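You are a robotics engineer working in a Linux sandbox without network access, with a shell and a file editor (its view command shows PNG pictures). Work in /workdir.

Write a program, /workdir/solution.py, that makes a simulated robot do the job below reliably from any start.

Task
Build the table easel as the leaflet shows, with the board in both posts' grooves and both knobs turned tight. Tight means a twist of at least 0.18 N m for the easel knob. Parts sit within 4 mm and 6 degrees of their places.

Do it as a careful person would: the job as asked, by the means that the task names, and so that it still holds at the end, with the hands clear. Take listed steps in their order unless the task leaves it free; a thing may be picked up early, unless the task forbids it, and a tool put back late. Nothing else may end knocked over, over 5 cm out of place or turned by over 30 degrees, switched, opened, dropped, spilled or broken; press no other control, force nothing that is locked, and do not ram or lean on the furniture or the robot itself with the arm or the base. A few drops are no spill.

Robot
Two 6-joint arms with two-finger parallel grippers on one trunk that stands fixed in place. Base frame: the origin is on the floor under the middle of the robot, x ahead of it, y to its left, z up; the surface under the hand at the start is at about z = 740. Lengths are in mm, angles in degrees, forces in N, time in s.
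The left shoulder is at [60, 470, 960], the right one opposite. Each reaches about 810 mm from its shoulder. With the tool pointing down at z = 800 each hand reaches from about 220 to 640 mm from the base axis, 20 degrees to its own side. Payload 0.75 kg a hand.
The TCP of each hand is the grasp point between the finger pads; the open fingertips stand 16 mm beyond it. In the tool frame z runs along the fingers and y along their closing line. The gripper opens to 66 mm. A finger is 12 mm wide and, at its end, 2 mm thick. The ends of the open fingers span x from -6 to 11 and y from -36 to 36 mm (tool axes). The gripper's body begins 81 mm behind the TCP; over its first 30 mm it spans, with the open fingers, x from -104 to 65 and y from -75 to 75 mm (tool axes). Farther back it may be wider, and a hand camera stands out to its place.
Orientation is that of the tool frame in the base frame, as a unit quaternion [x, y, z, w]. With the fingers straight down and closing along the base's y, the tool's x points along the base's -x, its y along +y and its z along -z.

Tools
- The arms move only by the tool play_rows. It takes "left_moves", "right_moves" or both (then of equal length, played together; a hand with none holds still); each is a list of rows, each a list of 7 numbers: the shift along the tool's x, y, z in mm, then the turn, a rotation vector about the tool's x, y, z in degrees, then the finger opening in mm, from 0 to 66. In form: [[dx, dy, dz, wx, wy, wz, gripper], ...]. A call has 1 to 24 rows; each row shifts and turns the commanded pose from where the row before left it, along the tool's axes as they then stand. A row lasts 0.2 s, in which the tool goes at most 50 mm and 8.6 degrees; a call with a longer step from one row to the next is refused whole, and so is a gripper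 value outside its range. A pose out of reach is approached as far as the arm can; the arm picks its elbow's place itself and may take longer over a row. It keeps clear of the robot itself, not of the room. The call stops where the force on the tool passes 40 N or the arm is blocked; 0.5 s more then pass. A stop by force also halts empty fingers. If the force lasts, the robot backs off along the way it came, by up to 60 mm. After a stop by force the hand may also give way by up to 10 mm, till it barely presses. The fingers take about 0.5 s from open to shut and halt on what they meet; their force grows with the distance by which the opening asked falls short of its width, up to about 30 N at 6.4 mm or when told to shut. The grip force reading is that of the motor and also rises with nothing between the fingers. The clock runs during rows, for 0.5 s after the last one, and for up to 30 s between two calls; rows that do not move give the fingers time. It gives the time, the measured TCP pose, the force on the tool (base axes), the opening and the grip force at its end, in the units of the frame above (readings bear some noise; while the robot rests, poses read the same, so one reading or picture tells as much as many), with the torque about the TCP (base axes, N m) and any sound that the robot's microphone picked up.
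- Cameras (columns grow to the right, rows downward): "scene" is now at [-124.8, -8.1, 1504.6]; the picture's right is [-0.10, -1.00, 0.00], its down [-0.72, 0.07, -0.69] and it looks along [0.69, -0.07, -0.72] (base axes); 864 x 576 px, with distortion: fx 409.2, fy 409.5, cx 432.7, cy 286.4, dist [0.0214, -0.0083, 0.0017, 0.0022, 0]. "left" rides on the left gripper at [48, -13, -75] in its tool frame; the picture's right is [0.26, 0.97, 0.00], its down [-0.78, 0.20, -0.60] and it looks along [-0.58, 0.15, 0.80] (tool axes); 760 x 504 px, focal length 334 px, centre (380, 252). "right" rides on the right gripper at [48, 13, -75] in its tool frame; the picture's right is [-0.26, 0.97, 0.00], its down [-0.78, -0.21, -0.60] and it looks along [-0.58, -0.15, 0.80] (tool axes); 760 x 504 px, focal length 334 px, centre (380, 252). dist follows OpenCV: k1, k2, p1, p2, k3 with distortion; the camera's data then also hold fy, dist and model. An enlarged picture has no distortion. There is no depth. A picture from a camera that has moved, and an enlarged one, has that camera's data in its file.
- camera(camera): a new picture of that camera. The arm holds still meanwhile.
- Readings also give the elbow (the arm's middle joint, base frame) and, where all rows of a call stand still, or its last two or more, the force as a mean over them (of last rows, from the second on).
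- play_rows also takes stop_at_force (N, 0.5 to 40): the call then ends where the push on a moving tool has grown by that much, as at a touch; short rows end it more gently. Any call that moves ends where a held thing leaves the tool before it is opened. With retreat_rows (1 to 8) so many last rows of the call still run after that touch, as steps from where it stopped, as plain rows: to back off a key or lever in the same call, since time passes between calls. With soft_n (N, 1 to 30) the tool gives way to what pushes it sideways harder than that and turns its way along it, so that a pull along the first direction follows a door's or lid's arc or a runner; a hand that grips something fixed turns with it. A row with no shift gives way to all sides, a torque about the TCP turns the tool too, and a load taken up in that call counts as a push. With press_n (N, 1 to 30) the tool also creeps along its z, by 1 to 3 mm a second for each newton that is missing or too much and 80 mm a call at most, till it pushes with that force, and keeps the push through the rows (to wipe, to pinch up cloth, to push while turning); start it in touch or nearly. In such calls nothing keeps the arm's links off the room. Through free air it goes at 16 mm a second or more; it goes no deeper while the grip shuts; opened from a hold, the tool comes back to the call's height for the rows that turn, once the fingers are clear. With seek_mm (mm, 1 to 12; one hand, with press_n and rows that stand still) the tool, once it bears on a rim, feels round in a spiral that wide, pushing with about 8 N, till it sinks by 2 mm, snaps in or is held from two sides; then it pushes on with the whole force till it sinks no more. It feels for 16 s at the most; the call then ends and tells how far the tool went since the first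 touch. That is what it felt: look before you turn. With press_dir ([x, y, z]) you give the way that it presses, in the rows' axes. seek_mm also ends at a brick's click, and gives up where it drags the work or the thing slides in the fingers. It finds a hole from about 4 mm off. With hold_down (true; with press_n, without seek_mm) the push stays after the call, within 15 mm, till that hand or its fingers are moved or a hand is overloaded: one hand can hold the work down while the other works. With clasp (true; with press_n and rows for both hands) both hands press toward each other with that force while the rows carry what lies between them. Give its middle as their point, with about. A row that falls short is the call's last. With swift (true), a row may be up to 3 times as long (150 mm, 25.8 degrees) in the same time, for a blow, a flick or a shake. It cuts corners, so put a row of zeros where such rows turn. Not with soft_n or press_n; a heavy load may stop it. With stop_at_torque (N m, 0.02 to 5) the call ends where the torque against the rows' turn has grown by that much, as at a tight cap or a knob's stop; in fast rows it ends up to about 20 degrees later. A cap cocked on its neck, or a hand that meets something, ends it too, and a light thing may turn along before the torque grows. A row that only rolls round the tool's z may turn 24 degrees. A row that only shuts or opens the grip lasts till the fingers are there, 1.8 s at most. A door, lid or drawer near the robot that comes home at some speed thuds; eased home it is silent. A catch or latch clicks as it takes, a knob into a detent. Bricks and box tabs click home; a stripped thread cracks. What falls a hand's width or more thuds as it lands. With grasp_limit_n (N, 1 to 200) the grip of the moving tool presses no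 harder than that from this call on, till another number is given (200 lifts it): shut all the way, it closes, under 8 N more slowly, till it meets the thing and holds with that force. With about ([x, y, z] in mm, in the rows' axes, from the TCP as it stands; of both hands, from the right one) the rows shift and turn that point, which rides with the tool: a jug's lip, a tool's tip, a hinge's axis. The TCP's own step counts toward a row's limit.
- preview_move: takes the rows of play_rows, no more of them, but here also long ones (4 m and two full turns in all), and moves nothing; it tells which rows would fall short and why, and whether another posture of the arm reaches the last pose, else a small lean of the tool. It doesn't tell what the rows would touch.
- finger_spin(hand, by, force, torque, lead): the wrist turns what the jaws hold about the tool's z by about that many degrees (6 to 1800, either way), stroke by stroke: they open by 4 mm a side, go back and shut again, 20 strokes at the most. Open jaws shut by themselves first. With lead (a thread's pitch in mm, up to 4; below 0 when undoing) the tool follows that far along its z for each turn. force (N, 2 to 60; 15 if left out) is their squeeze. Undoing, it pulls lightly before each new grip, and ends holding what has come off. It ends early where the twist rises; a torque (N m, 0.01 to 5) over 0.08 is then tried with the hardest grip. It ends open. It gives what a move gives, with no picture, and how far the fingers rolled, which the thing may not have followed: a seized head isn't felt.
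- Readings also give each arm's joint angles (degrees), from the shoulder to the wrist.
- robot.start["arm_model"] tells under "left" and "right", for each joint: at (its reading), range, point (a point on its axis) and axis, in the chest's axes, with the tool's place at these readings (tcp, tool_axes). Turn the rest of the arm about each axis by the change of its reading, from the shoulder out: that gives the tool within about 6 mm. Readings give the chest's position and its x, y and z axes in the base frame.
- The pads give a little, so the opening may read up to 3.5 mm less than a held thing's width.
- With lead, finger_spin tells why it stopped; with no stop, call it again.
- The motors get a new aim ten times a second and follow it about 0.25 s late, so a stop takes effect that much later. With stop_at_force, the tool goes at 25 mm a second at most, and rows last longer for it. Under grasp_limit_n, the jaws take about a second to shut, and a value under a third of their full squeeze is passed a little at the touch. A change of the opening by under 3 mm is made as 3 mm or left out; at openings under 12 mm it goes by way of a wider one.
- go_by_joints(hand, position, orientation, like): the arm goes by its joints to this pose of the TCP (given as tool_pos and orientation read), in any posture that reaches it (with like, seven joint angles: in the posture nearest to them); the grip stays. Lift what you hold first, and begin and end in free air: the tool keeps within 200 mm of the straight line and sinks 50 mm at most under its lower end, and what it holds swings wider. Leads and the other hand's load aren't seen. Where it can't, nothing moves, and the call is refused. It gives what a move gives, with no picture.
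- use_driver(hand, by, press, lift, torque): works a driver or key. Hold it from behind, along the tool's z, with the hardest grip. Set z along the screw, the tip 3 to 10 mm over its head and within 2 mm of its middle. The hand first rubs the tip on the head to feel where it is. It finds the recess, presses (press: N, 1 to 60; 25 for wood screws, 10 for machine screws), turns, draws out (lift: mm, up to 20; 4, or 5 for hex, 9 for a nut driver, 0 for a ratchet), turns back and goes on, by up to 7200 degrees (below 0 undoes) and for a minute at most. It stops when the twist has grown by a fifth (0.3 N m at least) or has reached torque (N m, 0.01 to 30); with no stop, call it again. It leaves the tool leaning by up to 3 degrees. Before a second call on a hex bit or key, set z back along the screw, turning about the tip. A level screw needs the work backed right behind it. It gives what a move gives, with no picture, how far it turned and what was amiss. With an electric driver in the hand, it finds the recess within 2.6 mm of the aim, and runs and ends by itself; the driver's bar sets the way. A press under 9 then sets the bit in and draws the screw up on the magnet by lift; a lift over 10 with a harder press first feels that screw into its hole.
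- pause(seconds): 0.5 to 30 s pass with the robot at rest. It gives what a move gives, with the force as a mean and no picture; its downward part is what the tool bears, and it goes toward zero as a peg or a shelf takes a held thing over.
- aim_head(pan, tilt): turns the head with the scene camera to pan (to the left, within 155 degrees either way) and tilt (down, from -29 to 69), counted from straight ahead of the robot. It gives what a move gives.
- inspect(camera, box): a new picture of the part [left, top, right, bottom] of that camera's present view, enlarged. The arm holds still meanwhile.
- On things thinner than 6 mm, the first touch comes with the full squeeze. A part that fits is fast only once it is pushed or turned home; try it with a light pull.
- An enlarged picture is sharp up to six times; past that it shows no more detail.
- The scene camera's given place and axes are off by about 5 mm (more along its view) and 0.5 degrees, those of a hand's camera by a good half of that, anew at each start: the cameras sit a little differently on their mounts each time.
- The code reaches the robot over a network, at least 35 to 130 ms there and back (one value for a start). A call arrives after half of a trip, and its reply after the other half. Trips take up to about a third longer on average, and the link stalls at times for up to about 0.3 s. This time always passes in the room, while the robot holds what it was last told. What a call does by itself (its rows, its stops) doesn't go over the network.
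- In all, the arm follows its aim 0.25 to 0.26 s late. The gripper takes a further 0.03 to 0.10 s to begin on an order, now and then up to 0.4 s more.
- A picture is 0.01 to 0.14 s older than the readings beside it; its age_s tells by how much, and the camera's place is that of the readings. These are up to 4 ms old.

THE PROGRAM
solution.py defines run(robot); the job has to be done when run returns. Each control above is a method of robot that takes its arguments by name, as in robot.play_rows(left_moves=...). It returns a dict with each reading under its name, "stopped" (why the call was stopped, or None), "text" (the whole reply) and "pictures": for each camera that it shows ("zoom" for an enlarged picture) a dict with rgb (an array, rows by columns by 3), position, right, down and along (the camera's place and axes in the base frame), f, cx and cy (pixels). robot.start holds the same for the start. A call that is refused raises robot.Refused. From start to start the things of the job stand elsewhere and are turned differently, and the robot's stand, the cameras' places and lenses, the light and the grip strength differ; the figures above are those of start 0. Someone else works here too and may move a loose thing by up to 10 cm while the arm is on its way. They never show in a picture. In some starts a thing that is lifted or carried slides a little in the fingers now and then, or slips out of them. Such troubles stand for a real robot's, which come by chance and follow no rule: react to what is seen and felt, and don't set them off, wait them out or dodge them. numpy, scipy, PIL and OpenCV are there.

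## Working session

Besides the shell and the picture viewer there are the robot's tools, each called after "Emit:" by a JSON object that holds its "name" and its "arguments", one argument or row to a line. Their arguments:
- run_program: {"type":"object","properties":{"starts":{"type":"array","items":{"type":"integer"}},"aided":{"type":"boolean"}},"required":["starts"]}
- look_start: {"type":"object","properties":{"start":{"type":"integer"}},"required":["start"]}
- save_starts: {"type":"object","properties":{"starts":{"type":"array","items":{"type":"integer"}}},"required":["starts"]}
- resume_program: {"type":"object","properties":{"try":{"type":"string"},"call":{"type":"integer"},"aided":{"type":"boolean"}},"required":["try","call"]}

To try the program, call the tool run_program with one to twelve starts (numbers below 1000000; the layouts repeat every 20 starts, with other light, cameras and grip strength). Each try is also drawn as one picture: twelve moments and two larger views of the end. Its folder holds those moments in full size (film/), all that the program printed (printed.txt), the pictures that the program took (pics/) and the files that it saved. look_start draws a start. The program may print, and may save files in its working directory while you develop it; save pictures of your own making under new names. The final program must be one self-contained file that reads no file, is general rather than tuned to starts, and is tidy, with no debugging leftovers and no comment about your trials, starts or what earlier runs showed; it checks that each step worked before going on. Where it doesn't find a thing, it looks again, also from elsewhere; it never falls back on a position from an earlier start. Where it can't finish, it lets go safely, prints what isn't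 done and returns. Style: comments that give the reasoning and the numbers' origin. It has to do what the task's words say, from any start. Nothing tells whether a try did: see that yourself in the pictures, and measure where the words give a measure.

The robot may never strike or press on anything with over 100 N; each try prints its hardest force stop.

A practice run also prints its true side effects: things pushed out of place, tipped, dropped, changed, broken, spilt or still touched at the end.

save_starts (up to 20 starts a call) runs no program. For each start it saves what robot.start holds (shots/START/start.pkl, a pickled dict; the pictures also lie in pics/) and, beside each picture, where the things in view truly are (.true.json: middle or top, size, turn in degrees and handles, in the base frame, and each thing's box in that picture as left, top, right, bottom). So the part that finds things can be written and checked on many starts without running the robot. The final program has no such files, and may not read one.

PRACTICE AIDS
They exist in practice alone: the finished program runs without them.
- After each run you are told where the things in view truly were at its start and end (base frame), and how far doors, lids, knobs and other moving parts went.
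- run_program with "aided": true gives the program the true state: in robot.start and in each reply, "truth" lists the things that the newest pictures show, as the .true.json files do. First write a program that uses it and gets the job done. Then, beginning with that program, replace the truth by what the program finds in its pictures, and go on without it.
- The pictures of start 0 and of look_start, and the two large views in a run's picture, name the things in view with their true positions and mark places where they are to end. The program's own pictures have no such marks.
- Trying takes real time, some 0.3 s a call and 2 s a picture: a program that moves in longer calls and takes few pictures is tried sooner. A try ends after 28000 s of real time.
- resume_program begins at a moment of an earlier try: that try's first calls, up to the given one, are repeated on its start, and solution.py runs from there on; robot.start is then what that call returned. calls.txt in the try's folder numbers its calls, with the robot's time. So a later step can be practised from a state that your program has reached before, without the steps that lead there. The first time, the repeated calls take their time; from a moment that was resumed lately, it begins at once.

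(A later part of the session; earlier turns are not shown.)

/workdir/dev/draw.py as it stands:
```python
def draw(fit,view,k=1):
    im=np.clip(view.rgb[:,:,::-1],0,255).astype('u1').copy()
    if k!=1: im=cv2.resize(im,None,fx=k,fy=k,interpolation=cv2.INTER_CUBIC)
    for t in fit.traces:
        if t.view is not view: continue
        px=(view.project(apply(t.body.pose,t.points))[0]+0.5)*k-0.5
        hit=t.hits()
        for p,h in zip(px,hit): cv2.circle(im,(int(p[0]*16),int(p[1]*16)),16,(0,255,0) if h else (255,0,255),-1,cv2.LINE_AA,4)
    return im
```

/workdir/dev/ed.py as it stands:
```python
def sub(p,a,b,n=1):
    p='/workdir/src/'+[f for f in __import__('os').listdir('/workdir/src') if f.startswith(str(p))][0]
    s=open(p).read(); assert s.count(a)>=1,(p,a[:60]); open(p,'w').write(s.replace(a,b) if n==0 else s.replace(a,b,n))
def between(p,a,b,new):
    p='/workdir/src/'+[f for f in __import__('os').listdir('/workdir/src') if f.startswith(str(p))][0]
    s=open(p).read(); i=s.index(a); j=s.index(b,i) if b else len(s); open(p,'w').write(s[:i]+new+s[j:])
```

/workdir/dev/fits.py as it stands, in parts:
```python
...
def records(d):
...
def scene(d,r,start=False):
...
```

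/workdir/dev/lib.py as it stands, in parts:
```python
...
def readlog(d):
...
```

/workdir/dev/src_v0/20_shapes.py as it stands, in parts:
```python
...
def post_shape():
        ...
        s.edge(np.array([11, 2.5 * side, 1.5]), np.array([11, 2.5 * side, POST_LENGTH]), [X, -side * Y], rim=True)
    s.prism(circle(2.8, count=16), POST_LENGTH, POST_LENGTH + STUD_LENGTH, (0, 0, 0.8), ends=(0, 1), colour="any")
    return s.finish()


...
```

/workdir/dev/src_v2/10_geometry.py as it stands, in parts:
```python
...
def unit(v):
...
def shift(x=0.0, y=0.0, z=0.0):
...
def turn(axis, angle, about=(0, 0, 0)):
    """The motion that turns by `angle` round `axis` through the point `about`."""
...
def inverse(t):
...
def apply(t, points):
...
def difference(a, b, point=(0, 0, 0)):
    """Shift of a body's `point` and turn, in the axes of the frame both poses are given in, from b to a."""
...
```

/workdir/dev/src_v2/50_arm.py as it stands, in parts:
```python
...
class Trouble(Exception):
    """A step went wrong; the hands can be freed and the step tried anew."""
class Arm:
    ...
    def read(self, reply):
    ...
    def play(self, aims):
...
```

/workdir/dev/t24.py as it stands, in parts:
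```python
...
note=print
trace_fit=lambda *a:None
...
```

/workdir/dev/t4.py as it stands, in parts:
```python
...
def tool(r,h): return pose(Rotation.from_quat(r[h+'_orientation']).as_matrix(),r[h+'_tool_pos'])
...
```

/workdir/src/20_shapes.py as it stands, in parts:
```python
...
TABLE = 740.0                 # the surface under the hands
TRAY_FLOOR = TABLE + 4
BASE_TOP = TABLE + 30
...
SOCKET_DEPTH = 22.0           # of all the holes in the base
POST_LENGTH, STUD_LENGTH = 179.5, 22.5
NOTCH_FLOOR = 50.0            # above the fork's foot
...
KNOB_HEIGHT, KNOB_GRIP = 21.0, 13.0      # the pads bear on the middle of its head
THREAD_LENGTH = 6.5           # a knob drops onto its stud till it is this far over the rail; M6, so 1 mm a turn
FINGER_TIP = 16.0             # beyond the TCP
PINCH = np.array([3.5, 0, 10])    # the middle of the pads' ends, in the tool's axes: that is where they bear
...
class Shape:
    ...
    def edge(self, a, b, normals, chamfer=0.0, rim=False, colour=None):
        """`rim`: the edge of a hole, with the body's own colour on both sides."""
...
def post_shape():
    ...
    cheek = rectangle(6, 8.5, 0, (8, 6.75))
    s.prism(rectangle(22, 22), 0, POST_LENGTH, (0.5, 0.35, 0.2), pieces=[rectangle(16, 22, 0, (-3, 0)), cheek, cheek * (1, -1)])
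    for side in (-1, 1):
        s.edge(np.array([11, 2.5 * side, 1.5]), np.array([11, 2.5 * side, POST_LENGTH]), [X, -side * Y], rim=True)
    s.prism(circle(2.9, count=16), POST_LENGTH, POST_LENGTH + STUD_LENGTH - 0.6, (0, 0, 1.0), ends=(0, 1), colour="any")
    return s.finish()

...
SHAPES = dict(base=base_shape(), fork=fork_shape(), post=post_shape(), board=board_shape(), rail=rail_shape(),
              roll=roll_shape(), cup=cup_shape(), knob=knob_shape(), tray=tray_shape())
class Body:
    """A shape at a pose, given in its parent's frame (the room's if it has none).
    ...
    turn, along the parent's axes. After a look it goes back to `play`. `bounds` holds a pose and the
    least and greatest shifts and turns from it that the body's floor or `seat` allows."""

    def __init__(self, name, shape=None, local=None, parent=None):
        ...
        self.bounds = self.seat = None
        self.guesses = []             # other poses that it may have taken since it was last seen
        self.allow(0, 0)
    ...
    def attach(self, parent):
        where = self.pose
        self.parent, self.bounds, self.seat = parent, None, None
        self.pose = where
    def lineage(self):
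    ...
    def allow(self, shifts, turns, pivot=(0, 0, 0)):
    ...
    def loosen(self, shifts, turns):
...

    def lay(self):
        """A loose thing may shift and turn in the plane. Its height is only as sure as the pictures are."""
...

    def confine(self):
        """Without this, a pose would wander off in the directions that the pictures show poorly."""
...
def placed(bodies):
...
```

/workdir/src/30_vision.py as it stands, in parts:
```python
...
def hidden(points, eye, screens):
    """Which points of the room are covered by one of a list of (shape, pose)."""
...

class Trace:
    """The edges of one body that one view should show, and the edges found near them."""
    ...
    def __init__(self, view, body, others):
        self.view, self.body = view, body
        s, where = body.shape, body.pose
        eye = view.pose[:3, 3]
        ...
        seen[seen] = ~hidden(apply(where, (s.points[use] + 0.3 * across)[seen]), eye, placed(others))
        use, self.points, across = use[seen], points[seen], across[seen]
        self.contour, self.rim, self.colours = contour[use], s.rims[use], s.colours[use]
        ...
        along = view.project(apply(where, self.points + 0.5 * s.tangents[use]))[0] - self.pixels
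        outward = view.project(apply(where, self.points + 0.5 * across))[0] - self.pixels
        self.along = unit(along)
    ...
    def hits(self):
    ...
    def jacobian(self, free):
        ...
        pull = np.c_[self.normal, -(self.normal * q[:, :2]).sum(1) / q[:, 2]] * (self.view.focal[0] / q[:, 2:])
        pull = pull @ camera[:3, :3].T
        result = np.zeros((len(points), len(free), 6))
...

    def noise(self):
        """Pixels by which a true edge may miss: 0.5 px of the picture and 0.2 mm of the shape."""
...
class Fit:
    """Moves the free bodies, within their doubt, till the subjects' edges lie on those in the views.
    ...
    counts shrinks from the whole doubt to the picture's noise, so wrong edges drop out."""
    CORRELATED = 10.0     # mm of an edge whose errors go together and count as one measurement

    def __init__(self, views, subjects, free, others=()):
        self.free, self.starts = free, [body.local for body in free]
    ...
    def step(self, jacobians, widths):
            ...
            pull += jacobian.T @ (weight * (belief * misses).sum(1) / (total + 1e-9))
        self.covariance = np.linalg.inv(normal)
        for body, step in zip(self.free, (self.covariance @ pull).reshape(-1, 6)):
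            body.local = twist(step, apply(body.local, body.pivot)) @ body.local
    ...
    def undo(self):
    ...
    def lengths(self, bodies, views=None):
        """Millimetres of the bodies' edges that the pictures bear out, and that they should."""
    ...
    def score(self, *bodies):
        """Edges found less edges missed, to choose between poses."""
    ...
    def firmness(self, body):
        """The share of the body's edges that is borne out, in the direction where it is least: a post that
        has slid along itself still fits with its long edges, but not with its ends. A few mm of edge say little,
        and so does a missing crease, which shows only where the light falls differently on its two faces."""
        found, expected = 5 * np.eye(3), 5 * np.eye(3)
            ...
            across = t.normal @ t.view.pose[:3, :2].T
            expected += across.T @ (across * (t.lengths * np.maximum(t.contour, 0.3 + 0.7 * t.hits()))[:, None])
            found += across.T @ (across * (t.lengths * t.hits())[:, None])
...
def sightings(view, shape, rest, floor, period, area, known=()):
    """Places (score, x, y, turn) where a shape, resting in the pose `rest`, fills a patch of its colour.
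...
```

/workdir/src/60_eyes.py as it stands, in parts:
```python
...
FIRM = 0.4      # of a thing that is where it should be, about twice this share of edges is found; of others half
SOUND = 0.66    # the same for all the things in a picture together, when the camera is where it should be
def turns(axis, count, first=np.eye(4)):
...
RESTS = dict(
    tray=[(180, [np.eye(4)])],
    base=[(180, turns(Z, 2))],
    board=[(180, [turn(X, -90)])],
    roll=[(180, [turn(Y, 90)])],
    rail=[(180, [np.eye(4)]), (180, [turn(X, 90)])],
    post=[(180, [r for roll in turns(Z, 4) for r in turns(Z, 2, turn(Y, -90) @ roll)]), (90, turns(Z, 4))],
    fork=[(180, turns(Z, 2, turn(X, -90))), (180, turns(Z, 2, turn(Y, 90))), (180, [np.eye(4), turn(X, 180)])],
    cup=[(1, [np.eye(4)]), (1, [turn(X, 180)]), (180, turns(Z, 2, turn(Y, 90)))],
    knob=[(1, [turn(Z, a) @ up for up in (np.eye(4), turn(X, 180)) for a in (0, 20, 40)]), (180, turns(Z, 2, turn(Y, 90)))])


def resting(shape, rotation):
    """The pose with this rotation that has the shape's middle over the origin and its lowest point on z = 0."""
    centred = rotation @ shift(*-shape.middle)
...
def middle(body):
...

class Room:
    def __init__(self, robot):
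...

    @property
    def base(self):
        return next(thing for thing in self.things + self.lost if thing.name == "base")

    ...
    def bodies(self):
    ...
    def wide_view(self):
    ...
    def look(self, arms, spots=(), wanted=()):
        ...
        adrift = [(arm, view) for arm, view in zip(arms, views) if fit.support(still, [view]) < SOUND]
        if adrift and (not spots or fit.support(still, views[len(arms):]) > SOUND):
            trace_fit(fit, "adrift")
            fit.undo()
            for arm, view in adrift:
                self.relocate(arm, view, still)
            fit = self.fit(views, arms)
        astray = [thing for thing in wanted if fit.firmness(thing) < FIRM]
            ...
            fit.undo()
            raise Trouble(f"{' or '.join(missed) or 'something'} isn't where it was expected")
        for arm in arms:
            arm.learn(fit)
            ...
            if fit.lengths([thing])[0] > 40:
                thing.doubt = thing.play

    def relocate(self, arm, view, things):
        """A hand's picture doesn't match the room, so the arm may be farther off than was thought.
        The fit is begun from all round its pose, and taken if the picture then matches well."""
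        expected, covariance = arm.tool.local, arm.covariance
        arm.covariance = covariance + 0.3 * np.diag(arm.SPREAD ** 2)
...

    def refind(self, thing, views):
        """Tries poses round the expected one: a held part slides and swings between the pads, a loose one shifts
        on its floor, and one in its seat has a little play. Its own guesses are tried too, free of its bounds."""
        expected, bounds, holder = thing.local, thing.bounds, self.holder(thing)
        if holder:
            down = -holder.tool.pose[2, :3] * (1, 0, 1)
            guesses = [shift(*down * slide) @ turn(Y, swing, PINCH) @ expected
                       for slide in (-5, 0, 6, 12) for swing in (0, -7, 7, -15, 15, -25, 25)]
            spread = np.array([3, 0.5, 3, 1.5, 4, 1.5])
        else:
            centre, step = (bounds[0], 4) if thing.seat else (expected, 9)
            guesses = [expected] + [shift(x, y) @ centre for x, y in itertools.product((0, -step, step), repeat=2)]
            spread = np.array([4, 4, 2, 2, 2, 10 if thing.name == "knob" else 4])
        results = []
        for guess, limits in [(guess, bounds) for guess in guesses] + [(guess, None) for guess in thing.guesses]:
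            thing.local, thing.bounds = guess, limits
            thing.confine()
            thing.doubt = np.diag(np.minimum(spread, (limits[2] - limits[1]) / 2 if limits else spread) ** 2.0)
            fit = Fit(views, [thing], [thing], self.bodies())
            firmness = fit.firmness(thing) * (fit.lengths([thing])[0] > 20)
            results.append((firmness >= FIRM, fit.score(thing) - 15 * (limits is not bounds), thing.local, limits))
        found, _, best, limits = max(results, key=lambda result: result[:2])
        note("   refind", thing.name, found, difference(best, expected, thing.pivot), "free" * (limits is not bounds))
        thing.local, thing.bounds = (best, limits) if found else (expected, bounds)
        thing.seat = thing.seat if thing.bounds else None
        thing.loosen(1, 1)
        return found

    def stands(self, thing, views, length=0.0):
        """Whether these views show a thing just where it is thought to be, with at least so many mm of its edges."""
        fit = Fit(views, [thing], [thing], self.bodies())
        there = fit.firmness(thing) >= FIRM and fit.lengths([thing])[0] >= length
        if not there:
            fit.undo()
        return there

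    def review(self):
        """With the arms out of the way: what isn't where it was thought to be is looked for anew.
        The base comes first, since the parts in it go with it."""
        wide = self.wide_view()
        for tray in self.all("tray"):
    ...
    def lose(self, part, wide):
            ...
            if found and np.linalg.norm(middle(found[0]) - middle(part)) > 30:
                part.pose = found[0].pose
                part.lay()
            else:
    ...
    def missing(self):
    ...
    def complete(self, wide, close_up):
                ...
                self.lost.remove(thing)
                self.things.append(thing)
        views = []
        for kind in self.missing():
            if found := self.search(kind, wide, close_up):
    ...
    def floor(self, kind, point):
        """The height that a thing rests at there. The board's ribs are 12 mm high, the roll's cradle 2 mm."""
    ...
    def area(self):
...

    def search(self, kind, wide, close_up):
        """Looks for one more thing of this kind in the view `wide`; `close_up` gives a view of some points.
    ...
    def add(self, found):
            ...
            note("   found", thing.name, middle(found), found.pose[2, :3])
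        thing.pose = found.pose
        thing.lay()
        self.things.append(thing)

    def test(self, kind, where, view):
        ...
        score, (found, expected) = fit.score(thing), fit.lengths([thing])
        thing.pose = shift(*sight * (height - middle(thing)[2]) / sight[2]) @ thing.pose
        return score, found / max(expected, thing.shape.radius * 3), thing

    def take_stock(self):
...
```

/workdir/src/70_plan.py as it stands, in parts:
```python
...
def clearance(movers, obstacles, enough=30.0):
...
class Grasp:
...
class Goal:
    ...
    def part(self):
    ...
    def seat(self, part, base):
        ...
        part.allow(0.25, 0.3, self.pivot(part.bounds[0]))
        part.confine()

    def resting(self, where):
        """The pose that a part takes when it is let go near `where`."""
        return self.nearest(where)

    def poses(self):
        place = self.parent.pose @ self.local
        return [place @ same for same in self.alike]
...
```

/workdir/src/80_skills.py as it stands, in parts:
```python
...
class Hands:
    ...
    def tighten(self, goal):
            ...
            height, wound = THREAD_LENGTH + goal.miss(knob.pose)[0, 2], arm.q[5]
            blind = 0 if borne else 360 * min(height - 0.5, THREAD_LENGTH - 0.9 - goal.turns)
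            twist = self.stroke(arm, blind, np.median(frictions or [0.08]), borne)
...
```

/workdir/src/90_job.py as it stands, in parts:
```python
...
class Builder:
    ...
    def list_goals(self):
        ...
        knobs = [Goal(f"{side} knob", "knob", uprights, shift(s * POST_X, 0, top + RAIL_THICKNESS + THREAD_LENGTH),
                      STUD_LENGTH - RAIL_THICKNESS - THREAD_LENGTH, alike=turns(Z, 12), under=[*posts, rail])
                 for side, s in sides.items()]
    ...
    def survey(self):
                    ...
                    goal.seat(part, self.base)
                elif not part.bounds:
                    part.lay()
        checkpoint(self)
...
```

View /workdir/dev/a.png

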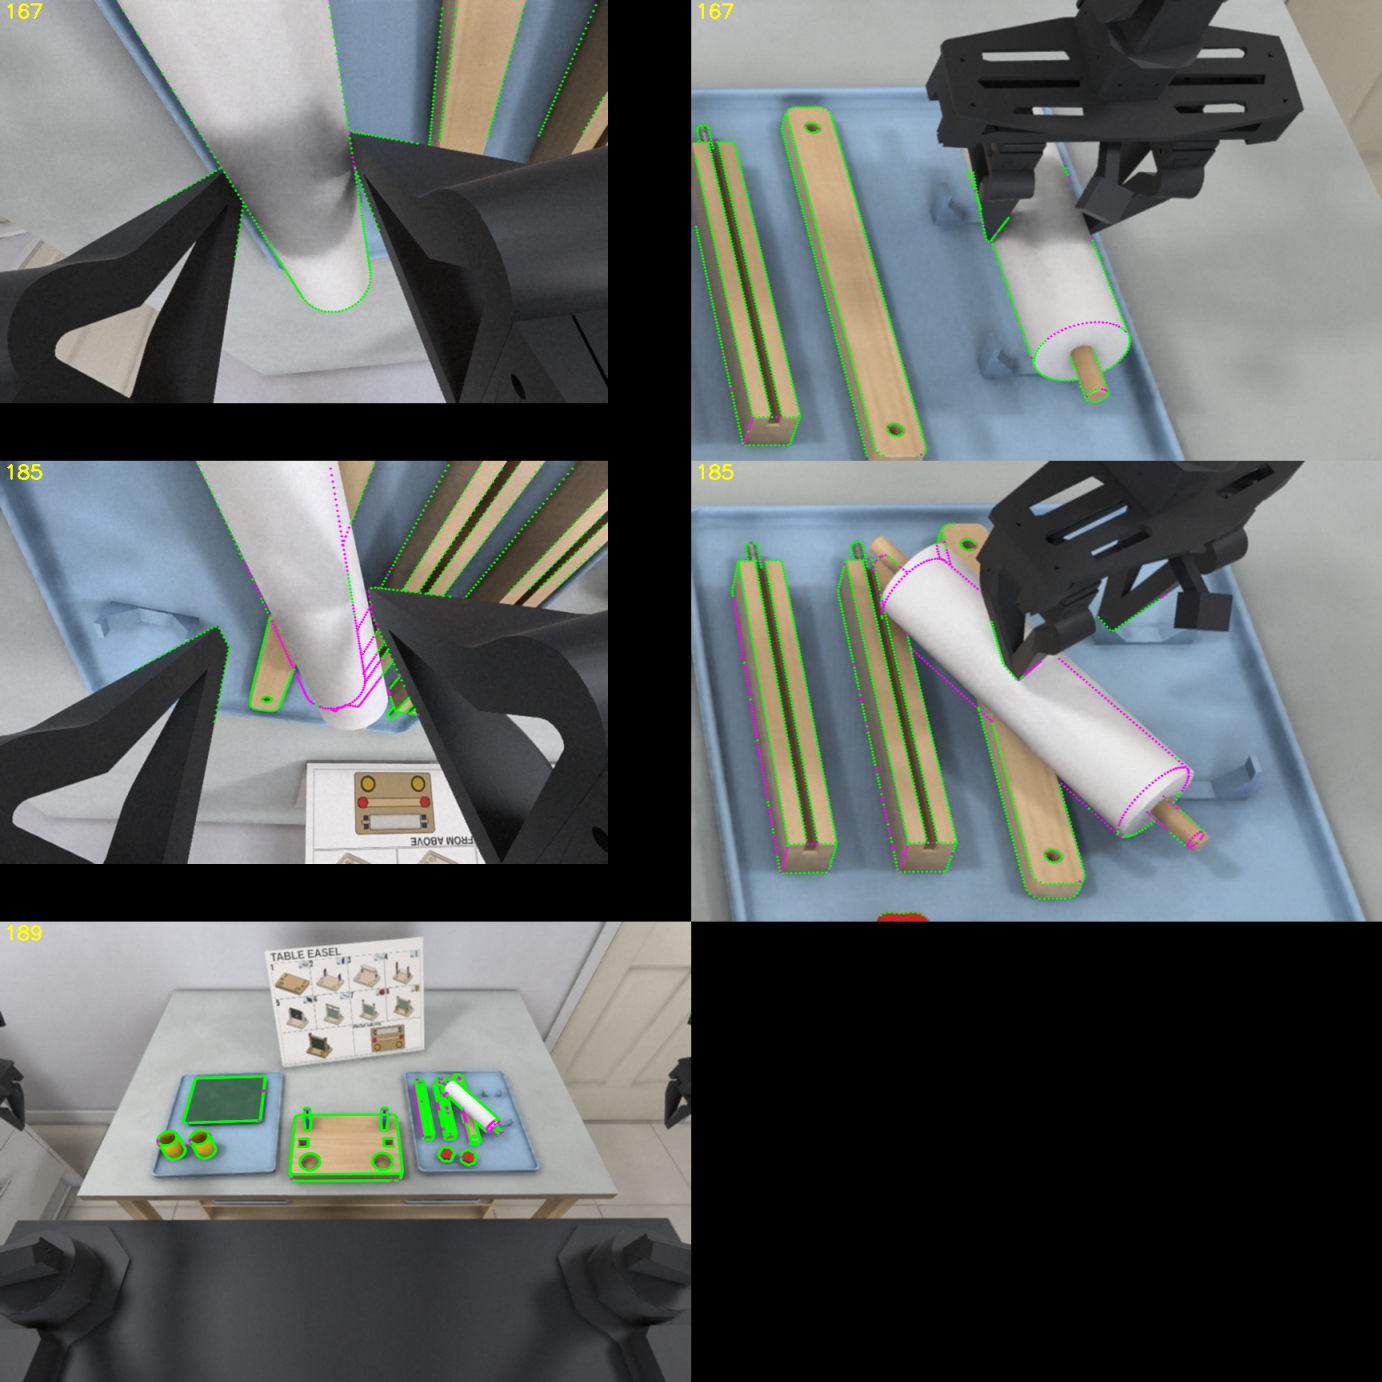

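```bash
cd /workdir; grep -E "left the (tool|fingers)" runs/*/notes.txt | grep -v TROUBLE.*stopped | cut -c1-150; ls runs | tr '\n' ' '; echo; python3 - <<'E'
import glob,re,collections,numpy as np
D=collections.defaultdict(list)
for f in glob.glob('/workdir/runs/022*/notes.txt'):
    for l in open(f):
        m=re.match(r'\[(\d+)\]\s+cand (\w+) \[.*\] ([\d.]+)',l)
        if m: D[m[2],int(m[1])>45].append(float(m[3]))
for k in sorted(D): print(k,np.sort(D[k]))
E
python3 - <<'E'
exec(open('/workdir/dev/lib.py').read())
L=readlog('/workdir/runs/022_start78')
for k in range(163,171): print(k,L[k][0],L[k][2].get('time_s'),L[k][2].get('right_tool_pos'),L[k][2].get('right_grip_width'),L[k][2].get('sound'))
E
```

```text
runs/015_start0/notes.txt:    raise Trouble(f"the {arm.held.name} has left the fingers")
runs/015_start0/notes.txt:<run_path>.Trouble: the board has left the fingers
runs/019_start29/notes.txt:[336] STOPPED play_rows stopped in row 16 (left hand): the held thing left the tool; the commanded pose is now the measured
runs/019_start29/notes.txt:stopped in row 16 (left hand): the held thing left the tool; the commanded pose is now the measured one
runs/019_start34/notes.txt:[736] TROUBLE left knob the knob has left the fingers
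runs/020_start44/notes.txt:[237] STOPPED play_rows stopped in row 7 (right hand): the held thing left the tool; the commanded pose is now the measured
runs/020_start44/notes.txt:[256] STOPPED play_rows stopped in row 9 (right hand): the held thing left the tool; the commanded pose is now the measured
runs/020_start44/notes.txt:[634] STOPPED play_rows stopped in row 9 (left hand): the held thing left the tool; the commanded pose is now the measured 
runs/020_start51/notes.txt:[342] STOPPED go_by_joints stopped (right hand): the held thing left the tool; the commanded pose is now the measured one
runs/020_start57/notes.txt:[233] STOPPED play_rows stopped in row 10 (right hand): the held thing left the tool; the commanded pose is now the measure
runs/022_start70/notes.txt:[60] STOPPED play_rows stopped in row 6 (left hand): the held thing left the tool; the commanded pose is now the measured o
runs/022_start78/notes.txt:[168] STOPPED go_by_joints stopped (right hand): the held thing left the tool; the commanded pose is now the measured one
002_start0 003_start0 004_start0 005_start7 006_start0 007_start0 007_start2 007_start9 008_start0 009_start0 010_start0 011_start0 011_start16 011_start8 012_start15 012_start5 013_start0 013_start1 013_start12 013_start8 014_start0 014_start1 014_start12 014_start8 015_start0 016_start0 016_start7 016_start8 017_start0 017_start2 017_start27 017_start9 018_start20 018_start23 018_start29 018_start34 019_start23 019_start25 019_start29 019_start34 020_start41 020_start42 020_start43 020_start44 020_start46 020_start48 020_start51 020_start57 021_start48 022_start60 022_start62 022_start63 022_start64 022_start65 022_start68 022_start69 022_start70 022_start71 022_start73 022_start77 022_start78 
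('base', False) [0.73 0.78 0.86 0.86 0.89 0.92 0.92 0.93 0.95 0.95 0.97 0.99]
('board', False) [0.86 0.91 0.96 0.98 0.99 0.99 0.99 0.99 1.   1.   1.   1.  ]
('board', True) [0.05 0.06 0.16 0.29 0.56]
('cup', False) [0.95 0.96 0.97 0.97 0.97 0.97 0.98 0.98 0.98 0.98 0.98 0.99 0.99 0.99
 0.99 0.99 0.99 1.   1.   1.   1.   1.   1.   1.  ]
('cup', True) [0.99 1.  ]
('fork', False) [0.83 0.89 0.9  0.91 0.92 0.94 0.96 0.96 0.96 0.96 0.96 0.97 0.97 0.97
 0.97 0.97 0.97 0.98 0.98 0.98 0.99 0.99 0.99 1.  ]
('fork', True) [0.91]
('knob', False) [0.93 0.96 0.96 0.96 0.98 0.98 0.98 0.98 0.98 0.98 0.99 0.99 0.99 0.99
 1.   1.   1.   1.   1.   1.   1.   1.   1.   1.  ]
('post', False) [0.83 0.84 0.86 0.89 0.9  0.94 0.94 0.95 0.96 0.96 0.96 0.96 0.96 0.96
 0.96 0.97 0.97 0.97 0.97 0.97 0.97 0.98 0.98 0.98]
('post', True) [0.86 0.98]
('rail', False) [0.9  0.97 0.99 0.99 0.99 0.99 0.99 1.   1.   1.   1.   1.  ]
('roll', False) [0.83 0.9  0.9  0.91 0.91 0.92 0.93 0.93 0.93 0.93 0.94 0.94]
('roll', True) [0.72]
('tray', False) [0.82 0.84 0.85 0.87 0.89 0.89 0.9  0.91 0.92 0.93 0.94 0.94 0.94 0.94
 0.95 0.95 0.96 0.96 0.98 0.98 0.98 0.99 0.99 0.99]
163 play_rows 260.4 [525.9, -395.6, 775.7] 56.1 None
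164 play_rows 262.4 [526.2, -395.2, 775.9] 41.4 None
165 play_rows 265.2 [524.9, -395.0, 802.4] 41.4 None
166 camera None None None None
167 inspect None None None None
168 go_by_joints 268.2 [524.9, -261.6, 858.0] 22.5 None
169 go_by_joints 269.0 [522.7, -264.4, 853.3] 4.2 None
170 go_by_joints 269.8 [523.3, -264.3, 853.0] 0.8 None
```

```bash
cd /workdir; grep -E "^\[(33[0-9]|34[0-9]|35[0-9]|36[0-9])\]" runs/020_start51/notes.txt | grep -vE "nudge|  fit" | cut -c1-200 | head -30; python3 - <<'E'
exec(open('/workdir/dev/lib.py').read())
L=readlog('/workdir/runs/020_start51')
for k in range(336,345): print(k,L[k][0],L[k][2].get('time_s'),L[k][2].get('right_tool_pos'),L[k][2].get('right_grip_width'),L[k][2].get('sound'))
E
cat dev/t30.py; python3 dev/brief.py 019_start29 020_start44 020_start57 | grep -i "left the" | cut -c1-260
```

```text
[331] lifted 46.6 [ 1.42  1.89  0.69 -0.2  -4.8   0.26]
[337]    refind roll 0.05 [ 5.51 -1.17  3.   -1.35 -1.98  8.18]
[337]    refind fork 0.0 [-11.1   13.83   0.88  -1.08  -0.05  -0.7 ]
[337]    refind fork 0.3 [-15.87   6.02  -0.39   0.68  -0.43  -2.2 ]
[337] TROUBLE advance the roll isn't where it was expected
[342] STOPPED go_by_joints stopped (right hand): the held thing left the tool; the commanded pose is now the measured one
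[342] TROUBLE survey the right arm was stopped: stopped (right hand): the held thing left the tool; the commanded pose is now the measured one
336 camera None None None None
337 inspect None None None None
338 go_by_joints 474.4 [395.9, -25.5, 854.3] 40.8 None
339 go_by_joints 475.2 [395.6, -25.8, 854.4] 40.8 None
340 play_rows 476.3 [395.5, -25.8, 854.5] 40.8 None
341 play_rows 479.1 [392.8, -27.9, 874.7] 40.4 None
342 go_by_joints 481.2 [451.9, -232.1, 995.4] 25.6 None
"""replays take_stock; prints the scores of all rotations for posts"""
src=open('/workdir/dev/t24.py').read()
exec(src[:src.index('_t=room.test')])
note=lambda *a:None
_t=room.test; K=[]
def test(kind,where,view):
    r=_t(kind,where,view)
    if kind=='post': print('   ->',np.round(r[:2],2),middle(r[2]),'stud',r[2].pose[:3,2].round(),'groove',r[2].pose[:3,0].round()); K.append((r[2],view))
    return r
room.test=test
room.take_stock()
exec(open('/workdir/dev/fits.py').read().split('def paint')[1].split("if __name__")[0].join(['def paint','']))
ims=[]
for p in room.all('post'):
    v=[v for b,v in K if np.linalg.norm(middle(b)-middle(p))<15][-1]; ims+=paint(Fit([v],[p],[p],room.bodies()),[v])
mont(ims,2,'/workdir/dev/a.png',1)
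[243] left knob -> left knob 0.1 left: S9 p7 <336 STOPPED play_rows stopped in row 16 (left hand): the held thing left the tool; the commanded pose is now the measured one> END 1.0/0.5 5°
[226] left post -> left post 5.5 right: <237 STOPPED play_rows stopped in row 7 (right hand): the held thing left the tool; the commanded pose is now the measured one> <237 TROUBLE advance the right arm was stopped: stopped in row 7 (right hand): the held thin
[245] left post -> left post 5.5 right: <256 STOPPED play_rows stopped in row 9 (right hand): the held thing left the tool; the commanded pose is now the measured one> <256 TROUBLE advance the right arm was stopped: stopped in row 9 (right hand): the held thin
[516] left knob -> left knob 3.7 right: S3 p0 END 1.2/0.2 1° <571 spun 0 7.4 0.06 154 31.5> <581 spun 1 6.9 0.04 154 31.5> <589 spun 2 6.3 -0.05 154 31.9> <597 spun 3 5.5 0.01 154 31.9> <607 spun 4 4.6 0.0 155 31.2> <615 spun 5 4.0 0.01 154 31.9> <624 spun 6 3
[222] left post -> left post 9.3 right: <233 STOPPED play_rows stopped in row 10 (right hand): the held thing left the tool; the commanded pose is now the measured one> <233 TROUBLE advance the right arm was stopped: stopped in row 10 (right hand): the held thTraceback (most recent call last):
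  File "<stdin>", line 3, in <module>
IndexError: list index out of range
```

```bash
cd /workdir; rm -rf dev/src_v3; cp -r src dev/src_v3; cat > /tmp/e1.py <<'E'
exec(open('/workdir/dev/ed.py').read())
# dimensions
sub(20,'POST_LENGTH, STUD_LENGTH = 179.5, 22.5','POST_LENGTH, STUD_LENGTH = 180.0, 22.0')
sub(20,'THREAD_LENGTH = 6.5 ','THREAD_LENGTH = 6.0 ')
sub(20,'(0.5, 0.35, 0.2), pieces','(0.5, 0.35, 0.5), pieces')
sub(20,'POST_LENGTH + STUD_LENGTH - 0.6,','POST_LENGTH + STUD_LENGTH,')
sub(80,'360 * min(height - 0.5, THREAD_LENGTH - 0.9 - goal.turns)','360 * min(height, THREAD_LENGTH - 0.4 - goal.turns)')
# bodies
sub(20,'''least and greatest shifts and turns from it that the body's floor or `seat` allows."""''','''least and greatest shifts and turns from it that the body's floor or `seat` allows. `ties` lists
    its holes that are on a stud, each as (point, post, point of the post)."""''')
sub(20,'''        self.guesses = []             # other''','''        self.ties = []
        self.guesses = []             # other''')
sub(20,'self.parent, self.bounds, self.seat = parent, None, None','self.parent, self.bounds, self.seat, self.ties = parent, None, None, []')
between(20,'    def lay(self):','    def confine','''    def lay(self, flat=True):
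        """A loose thing may shift and turn in the plane. Its height is only as sure as the pictures are;
        less so if it doesn't lie `flat` on a known floor."""
        self.attach(None)
        ease = 1 if flat else 6
        self.allow((0.7, 0.7, 0.25 * ease), (0.1 * ease, 0.1 * ease, 0.5 if self.name != "knob" else 3), self.shape.middle)
        height, tilt = (0.7, 0.3) if self.name == "base" else (1.2, 0.7)
        slack = ease * np.array([np.inf, np.inf, height, tilt, tilt, np.inf])
        self.bounds = self.local, -slack, slack

''')
# vision
sub(30,'''class Trace:''','''def gradients(points, directions, body, reference, free):
    """How far points of a body go in these directions, as seen from the body `reference`,
    for each mm or degree that one of the `free` bodies moves."""
    result = np.zeros((len(points), len(free), 6))
    for k, mover in enumerate(free):
        sign = (mover in body.lineage()) - (mover in reference.lineage())
        if sign:
            axes = mover.parent.pose[:3, :3] if mover.parent else np.eye(3)
            lever = points - apply(mover.pose, mover.pivot)
            result[:, k] = sign * np.c_[directions @ axes, np.radians(np.cross(lever, directions) @ axes)]
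    return result.reshape(len(points), -1)


class Trace:''')
between(30,'''        pull = pull @ camera[:3, :3].T''','    def noise','''        return gradients(points, pull @ camera[:3, :3].T, self.body, self.view.carrier, free)

    def faint(self):
        """The edges that have the same colour on both sides. They show only where the light falls differently."""
        eye, colour = self.view.pose[:3, 3], self.body.shape.colour
        beyond = eye + 5 * (apply(self.body.pose, self.points + self.across) - eye)
        return ~self.contour | hidden(beyond, eye, placed(body for body in self.others if body.shape.colour == colour))

''')
sub(30,'self.view, self.body = view, body\n','self.view, self.body, self.others = view, body, others\n')
sub(30,'use, self.points, across = use[seen], points[seen], across[seen]','use, self.points, self.across = use[seen], points[seen], across[seen]')
sub(30,'self.points + 0.5 * across))','self.points + 0.5 * self.across))')
sub(30,'''A few mm of edge say little,
        and so does a missing crease, which shows only where the light falls differently on its two faces."""''','''A few mm of edge say little,
        and so does a faint one that is missing."""''')
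sub(30,'np.maximum(t.contour, 0.3 + 0.7 * t.hits())','np.maximum(~t.faint(), 0.3 + 0.7 * t.hits())')
sub(30,'''        self.covariance = np.linalg.inv(normal)
''','''        for body in self.free:
            for point, post, there in body.ties:
                if body.seat and post.seat and post in self.free:
                    spot = apply(body.pose, point)
                    jacobian = gradients(np.array([spot, spot]), np.array([X, Y]), body, post, self.free) / self.TIE
                    normal += jacobian.T @ jacobian
                    pull += jacobian.T @ (apply(post.pose, there) - spot)[:2] / self.TIE
        self.covariance = np.linalg.inv(normal)
''')
sub(30,'''count as one measurement
''','''count as one measurement
    TIE = 0.4             # mm by which a 6 mm stud may be off the middle of its 7 mm hole
''')
# goals
sub(70,'''        part.confine()

    def resting''','''        part.confine()
        for tip in self.tips_of(part.pose) if self.kind in ("rail", "knob") and self.depth else ():
            post = min(self.parent.posts(), key=lambda post: np.linalg.norm(middle(post) - tip), default=None)
            if post:
                part.ties.append((apply(inverse(part.pose), tip), post, apply(inverse(post.pose), tip) * Z))
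                post.loosen(0, 1)

    def resting''')
sub(90,'''    @property
    def pose(self):
        left, right''','''    def posts(self):
        return [goal.part for goal in self.goals if goal.part]

    @property
    def pose(self):
        left, right''')
sub(90,'under=[*posts, rail])','under=[rail])')
E
python3 /tmp/e1.py; cat > dev/t34.py <<'E'
"""refit recorded knob looks with ties: post top vs hole, firmness"""
exec(open('/workdir/dev/fits.py').read().split("if __name__")[0])
for arg in sys.argv[1:]:
    d,n=arg.split(':'); d='022_start'+d
    r=[r for r in records(d) if r['n']<=int(n) and r['tag']==''][-1]; V,subj,free,oth=scene(d,r,True)
    rail=[b for b in subj if b.name=='rail'][0]; posts=[b for b in subj if b.name=='post']; rail.seat=1
    for s in(-1,1):
        h=np.array([s*100,0,0.]); p=min(posts,key=lambda p:np.linalg.norm(middle(p)-apply(rail.pose,h))); p.seat=1; rail.ties.append((h,p,np.array([0,0,186.])))
    for k in range(3):
        print(arg,[ (apply(p.pose,t)-apply(rail.pose,h))[:2] for h,p,t in rail.ties],rail.local[:3,3],end=' '); f=Fit(V,subj,free,oth); print([round(f.firmness(b),2) for b in [rail]+posts])
E
python3 dev/t34.py 65:696 62:599 62:610 62:660 63:540 69:630
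```

```text
65:696 [array([0.54, 0.88]), array([ 6.8, -1.4])] [  0.93   0.71 164.8 ] [np.float64(0.81), np.float64(1.0), np.float64(0.82)]
65:696 [array([0.08, 0.13]), array([0.72, 0.27])] [  0.98   0.94 164.79] [np.float64(0.81), np.float64(1.0), np.float64(0.89)]
65:696 [array([-0.  ,  0.02]), array([0.14, 0.46])] [  1.     0.92 164.8 ] [np.float64(0.79), np.float64(1.0), np.float64(0.93)]
62:599 [array([-0.9 ,  0.18]), array([ 6.12, -1.93])] [  0.46   1.15 164.8 ] [np.float64(0.54), np.float64(0.96), np.float64(0.82)]
62:599 [array([-0.  ,  0.01]), array([ 0.33, -0.35])] [  1.02   1.95 164.63] [np.float64(0.63), np.float64(1.0), np.float64(0.73)]
62:599 [array([-0.,  0.]), array([-0.04, -0.12])] [  1.     1.97 164.66] [np.float64(0.59), np.float64(1.0), np.float64(0.64)]
62:610 [array([ 0.81, -0.68]), array([ 6.12, -1.93])] [  0.46   1.15 164.8 ] [np.float64(0.96), np.float64(0.96), np.float64(0.98)]
62:610 [array([ 0.02, -0.  ]), array([ 0.61, -0.31])] [  0.91   1.49 164.8 ] [np.float64(0.97), np.float64(0.96), np.float64(0.58)]
62:610 [array([-0.01, -0.01]), array([ 0.08, -0.15])] [  0.59   1.46 164.8 ] [np.float64(0.95), np.float64(0.96), np.float64(0.56)]
62:660 [array([ 0.36, -0.35]), array([ 3.25, -0.21])] [  0.79   1.59 164.8 ] [np.float64(0.98), np.float64(1.0), np.float64(0.6)]
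62:660 [array([ 0.01, -0.  ]), array([0.41, 0.33])] [  0.83   1.7  164.8 ] [np.float64(0.98), np.float64(1.0), np.float64(0.6)]
62:660 [array([-0., -0.]), array([0.14, 0.41])] [  0.85   1.72 164.8 ] [np.float64(0.98), np.float64(1.0), np.float64(0.6)]
63:540 [array([0.22, 1.98]), array([4.85, 1.85])] [  0.41   1.19 164.46] [np.float64(0.88), np.float64(0.92), np.float64(0.71)]
63:540 [array([0.02, 0.26]), array([0.39, 0.59])] [  0.32   1.33 164.46] [np.float64(0.86), np.float64(0.91), np.float64(0.71)]
63:540 [array([-0.05,  0.04]), array([0.06, 0.49])] [  0.34   1.27 164.53] [np.float64(0.95), np.float64(0.9), np.float64(0.71)]
69:630 [array([2.54, 0.04]), array([-0.67,  0.57])] [  0.38   0.24 164.55] [np.float64(0.87), np.float64(0.57), np.float64(1.0)]
69:630 [array([0.22, 0.26]), array([-0.07,  0.07])] [  0.36   0.3  164.61] [np.float64(0.9), np.float64(0.57), np.float64(1.0)]
69:630 [array([0.06, 0.27]), array([-0.01,  0.01])] [  0.37   0.29 164.62] [np.float64(0.9), np.float64(0.57), np.float64(1.0)]
```

```bash
cd /workdir; cat > /tmp/e2.py <<'E'
exec(open('/workdir/dev/ed.py').read())
sub(60,'''(180, turns(Z, 2, turn(Y, 90)))])


def resting''','''(180, turns(Z, 2, turn(Y, 90))),
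          (360, [turn(Y, 50)])])        # on the rims of its hub and its head
# Turned in these ways, a thing fills the same outline: only a stud, a groove, a notch or holes tell them apart.
TWINS = dict(base=turns(Z, 2), fork=turns(Y, 2), post=[flip @ spin for flip in turns(Y, 2) for spin in turns(Z, 4)])


def resting''')
sub(60,'''        if adrift and (not spots or fit.support(still, views[len(arms):]) > SOUND):
            trace_fit(fit, "adrift")
            fit.undo()
            for arm, view in adrift:
                self.relocate(arm, view, still)
''','''        if adrift:
            trace_fit(fit, "adrift")
            fit.undo()
            for arm, view in adrift:
                self.relocate(arm, view, [t.body for t in fit.traces if t.view is view and t.body in still])
''')
sub(60,'''            raise Trouble(f"{' or '.join(missed) or 'something'} isn't where it was expected")
''','''            raise Trouble(f"{' or '.join(missed) or 'something'} isn't where it was expected")
''')
sub(60,'''                thing.doubt = thing.play

    def relocate''','''                thing.doubt = thing.play
        return views

    def relocate''')
between(60,'''        """A hand's picture doesn't match the room''','''        expected, covariance =''','''        """A hand's picture doesn't match these things. If the head sees them in their places, the arm may be
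        farther off than was thought. The fit is begun from all round its pose, and taken if it then matches well."""
        witness = Fit([self.wide_view()], things, things, self.bodies())
        witness.undo()
        if witness.support(things) < SOUND + 0.08:
            note("   relocate: things have moved", round(witness.support(things), 2))
            return
''')
between(60,'    def refind(self','    def stands','''    def refind(self, thing, views):
        """Tries poses round the expected one: a held part slides and swings between the pads, a loose one shifts
        on its floor, and one in its seat has a little play. Its own guesses are tried too, free of its bounds,
        and for a loose part that fits poorly those in which it lies on something."""
        expected, bounds, holder = thing.local, thing.bounds, self.holder(thing)
        if holder:
            down = -holder.tool.pose[2, :3] * (1, 0, 1)
            guesses = [shift(*down * slide) @ turn(Y, swing, PINCH) @ expected
                       for slide in (-5, 0, 6, 12) for swing in (0, -7, 7, -15, 15, -25, 25)]
            spread = np.array([3, 0.5, 3, 1.5, 4, 1.5])
        else:
            centre, step = (bounds[0], 4) if thing.seat else (expected, 9)
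            guesses = [expected] + [shift(x, y) @ centre for x, y in itertools.product((0, -step, step), repeat=2)]
            spread = np.array([4, 4, 2, 2, 2, 10 if thing.name == "knob" else 4])
        results = [self.trial(thing, views, guess, spread, bounds) for guess in guesses]
        results += [self.trial(thing, views, guess, spread) for guess in thing.guesses]
        if not thing.parent and thing is not self.base and max(result.firmness for result in results) < 2 * FIRM:
            thing.local = expected
            results += self.tumble(thing, views)
        best = max(results, key=lambda result: (result.firmness >= FIRM, result.score - 15 * (result.bounds is not bounds)))
        found = best.firmness >= FIRM
        note("   refind", thing.name, found, difference(best.local, expected, thing.pivot), "free" * (best.bounds is not bounds), round(best.firmness, 2))
        thing.local, thing.bounds = (best.local, best.bounds) if found else (expected, bounds)
        thing.seat = thing.seat if thing.bounds else None
        thing.loosen(1, 1)
        return found

    def trial(self, thing, views, guess, spread, bounds=None):
        """Fits a thing from a guess that may be off by `spread`."""
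        thing.local, thing.bounds = guess, bounds
        thing.confine()
        thing.doubt = np.diag(np.minimum(spread, (bounds[2] - bounds[1]) / 2 if bounds else spread) ** 2.0 + 1e-6)
        fit = Fit(views, [thing], [thing], self.bodies())
        found, expected = fit.lengths([thing])
        return Trial(fit.score(thing), found, found / max(expected, thing.shape.radius * 3),
                     fit.firmness(thing) * (found > 20), thing.local, bounds)

    def tumble(self, thing, views):
        """Trials of a thing that has fallen on or against others. It is tipped every way, and moved along the line
        of sight till it lies on top of them. With so much freedom, only a good match that is in nothing else counts."""
        start, centre = thing.pose, middle(thing)
        sight = unit(views[-1].pose[:3, 3] - centre)
        others = placed([FURNITURE] + [other for other in self.things if other is not thing])
        tips = [np.eye(4)] + [turn(t[:3, 0], angle, centre) for angle, count in ((10, 6), (22, 10)) for t in turns(Z, count)]
        results = []
        for tip in tips:
            where = shift(*-15 * sight) @ tip @ start
            while clearance([(thing.shape, where)], others, 0) < -1:
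                where = shift(*3 * sight) @ where
            results.append(self.trial(thing, views, where, np.array([5, 5, 5, 4, 4, 4])))
        for result in sorted(results, key=lambda result: -result.score)[:3]:       # ribs and cradles aren't known
            results += [self.trial(thing, views, shift(*up * sight) @ result.local, np.full(6, 3)) for up in (0, 12)]
        return [result for result in results
                if result.firmness > 1.3 * FIRM and clearance([(thing.shape, result.local)], others, 0) > -5]

    def turned_over(self, thing, views, margin):
        """Tries a thing's twins at one and the same pose, so that only their differences count, and takes the one
        that is better by `margin` mm of edge. Gives whether that is another than was thought."""
        own, doubt, bounds, centre = thing.local, thing.doubt, thing.bounds, shift(*thing.shape.middle)
        twins = [own @ centre @ twin @ inverse(centre) for twin in TWINS.get(thing.name, [np.eye(4)])]
        results = [self.trial(thing, views, twin, np.zeros(6)) for twin in twins]
        best = max(results, key=lambda result: result.score)
        turned = best.score > results[0].score + 2 * margin and best.found > results[0].found + margin
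        note("   twins", thing.name, [(round(r.score), round(r.found)) for r in results], turned) if len(twins) > 1 else None
        thing.local, thing.doubt, thing.bounds = (best.local, doubt, None) if turned else (own, doubt, bounds)
        thing.seat = thing.seat if thing.bounds else None
        return turned

''')
sub(60,'''class Room:''','''Trial = namedtuple("Trial", "score found support firmness local bounds")


class Room:''')
between(60,'    def search(self','    def add','''    def candidates(self, kind, wide, close_up):
        """Things of this kind, lying flat, that might explain a patch of its colour in the view `wide`.
        Each comes with the share of its edges that its closer view bears out; an unusual way to rest counts less."""
        shape, eye = SHAPES[kind], wide.pose[:3, 3]
        for group, (period, rotations) in enumerate(RESTS[kind]):
            rest = resting(shape, rotations[0])
            usual = TABLE if kind in ("tray", "base") else TRAY_FLOOR + 12 * (kind == "board")
            lift = apply(rest, shape.middle)[2]
            for _, x, y, angle in sightings(wide, shape, rest, usual, period, self.area(), self.things)[:6]:
                ray = np.array([x, y, usual + lift]) - eye
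                spot = eye + ray * (BASE_TOP + lift - eye[2]) / ray[2]
                floor = self.floor(kind, spot if self.floor(kind, spot) == BASE_TOP else (x, y))
                spot = eye + ray * (floor + lift - eye[2]) / ray[2]
                place = shift(*spot[:2], floor) @ turn(Z, angle)
                view = close_up(apply(place @ rest, shape.corners))
                tests = [self.test(kind, place @ resting(shape, rotation), view) for rotation in rotations]
                _, support, thing = max(tests, key=lambda test: test[0])
                note("   cand", kind, group, np.round([_, x, y, angle], 2), np.round(support, 2))
                yield support - 0.05 * bool(group), thing, view

    def search(self, kind, wide, close_up):
        """Looks for one more thing of this kind; `close_up` gives a view of some points. Gives the thing and its view,
        or None. Of a thing that lies flat some nine tenths of the edges are found; one that was lost may lie tipped."""
        results, fallen = [], kind != "base" and any(thing.name == kind for thing in self.lost)
        for result in self.candidates(kind, wide, close_up):
            results.append(result)
            if result[0] > (0.85 if fallen else 0.7):
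                break
        else:
            for _, thing, view in sorted(results, key=lambda result: -result[0])[:4] if fallen else ():
                tipped = Body(kind, thing.shape, thing.local)
                tipped.allow(0, 0, thing.shape.middle)
                if trials := self.tumble(tipped, [view]):
                    best = max(trials, key=lambda trial: trial.score)
                    tipped.local = best.local
                    note("   tipped", kind, middle(tipped), round(best.support, 2))
                    results.append((best.support - 0.08, tipped, view))
        support, thing, view = max(results, key=lambda result: result[0], default=(0, None, None))
        if support < (0.35 if kind == "tray" else 0.5):
            return None
        flat = bool(thing.bounds)
        self.turned_over(thing, [view], 0)
        thing.lay(flat)
        return thing, view

''')
between(60,'''        thing.pose = found.pose
        thing.lay()''','''        self.things.append(thing)

    def test''','''            thing.pose = found.pose
            thing.lay(found.flat)
''')
sub(60,'''        thing.pose = shift(*sight * (height - middle(thing)[2]) / sight[2]) @ thing.pose
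''','''        thing.pose = shift(*sight * (height - middle(thing)[2]) / sight[2]) @ thing.pose
        thing.lay()
''')
sub(60,'''        flat = bool(thing.bounds)
        self.turned_over(thing, [view], 0)
        thing.lay(flat)''','''        self.turned_over(thing, [view], 0)
        thing.lay(thing.flat)''')
sub(60,'''                    tipped.local = best.local
''','''                    tipped.local, tipped.flat = best.local, False
''')
sub(60,'''                part.pose = found[0].pose
                part.lay()''','''                part.pose = found[0].pose
                part.lay(found[0].flat)''')
sub(20,'''        ease = 1 if flat else 6''','''        self.flat, ease = flat, 1 if flat else 6''')
sub(20,'''        self.ties = []
''','''        self.ties, self.flat = [], True
''')
sub(90,'''                elif not part.bounds:
                    part.lay()''','''                elif not part.bounds:
                    part.lay(flat=False)''')
E
python3 /tmp/e2.py; cat dev/t24.py; sed -n '/def add/,/def test/p' src/60_eyes.py
```

```text
exec(open('/workdir/dev/lib.py').read())
note=print
trace_fit=lambda *a:None
d='/workdir/runs/'+sys.argv[1]
L=readlog(d); PICS=iter(sorted((p for p in glob.glob(d+'/pics/*.png') if not os.path.basename(p).startswith('000')),key=lambda p:int(os.path.basename(p).split('_')[0])))
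class R:
    Refused=Exception
    def __init__(s): s.k=0; s.start=L[0][2]
    def __getattr__(s,n):
        def call(**kw):
            s.k+=1
            name,k,r=L[s.k]; assert name==n,(name,n,s.k)
            if n=='inspect' and k!=kw: print('box differs',k,kw)
            r=dict(r); r['pictures']={c:{**p,'rgb':cv2.imread(next(PICS))[:,:,::-1]} for c,p in r['pictures'].items()} if n in('camera','inspect') else {}
            return r
        return call
B=Builder(R()); room=B.room
for arm in room.arms:
    room.fit_camera(arm); arm.jump(B.hands.home(arm))
room.face_table()
_t=room.test
def test(kind,where,view):
    if kind=='post':
        thing = Body(kind, SHAPES[kind], where)
        print('  traces',len(Trace(view,thing,room.bodies())),len(Trace(view,thing,[])),[(b.name,len(Trace(view,thing,[b]))) for b in room.bodies() if len(Trace(view,thing,[b]))<len(Trace(view,thing,[]))],middle(thing))
    r=_t(kind,where,view)
    if kind=='post': print('   ->',r[:2],middle(r[2])); 
    return r
room.test=test
room.take_stock()
    def add(self, found):
        """A thing that was lost keeps its body, so that whatever is attached to it follows."""
        thing = next((thing for thing in self.lost if thing.name == found.name), found)
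        if thing is not found:
            self.lost.remove(thing)
            note("   found", thing.name, middle(found), found.pose[2, :3])
            thing.pose = found.pose
            thing.lay(found.flat)
        self.things.append(thing)

    def test(self, kind, where, view):
```

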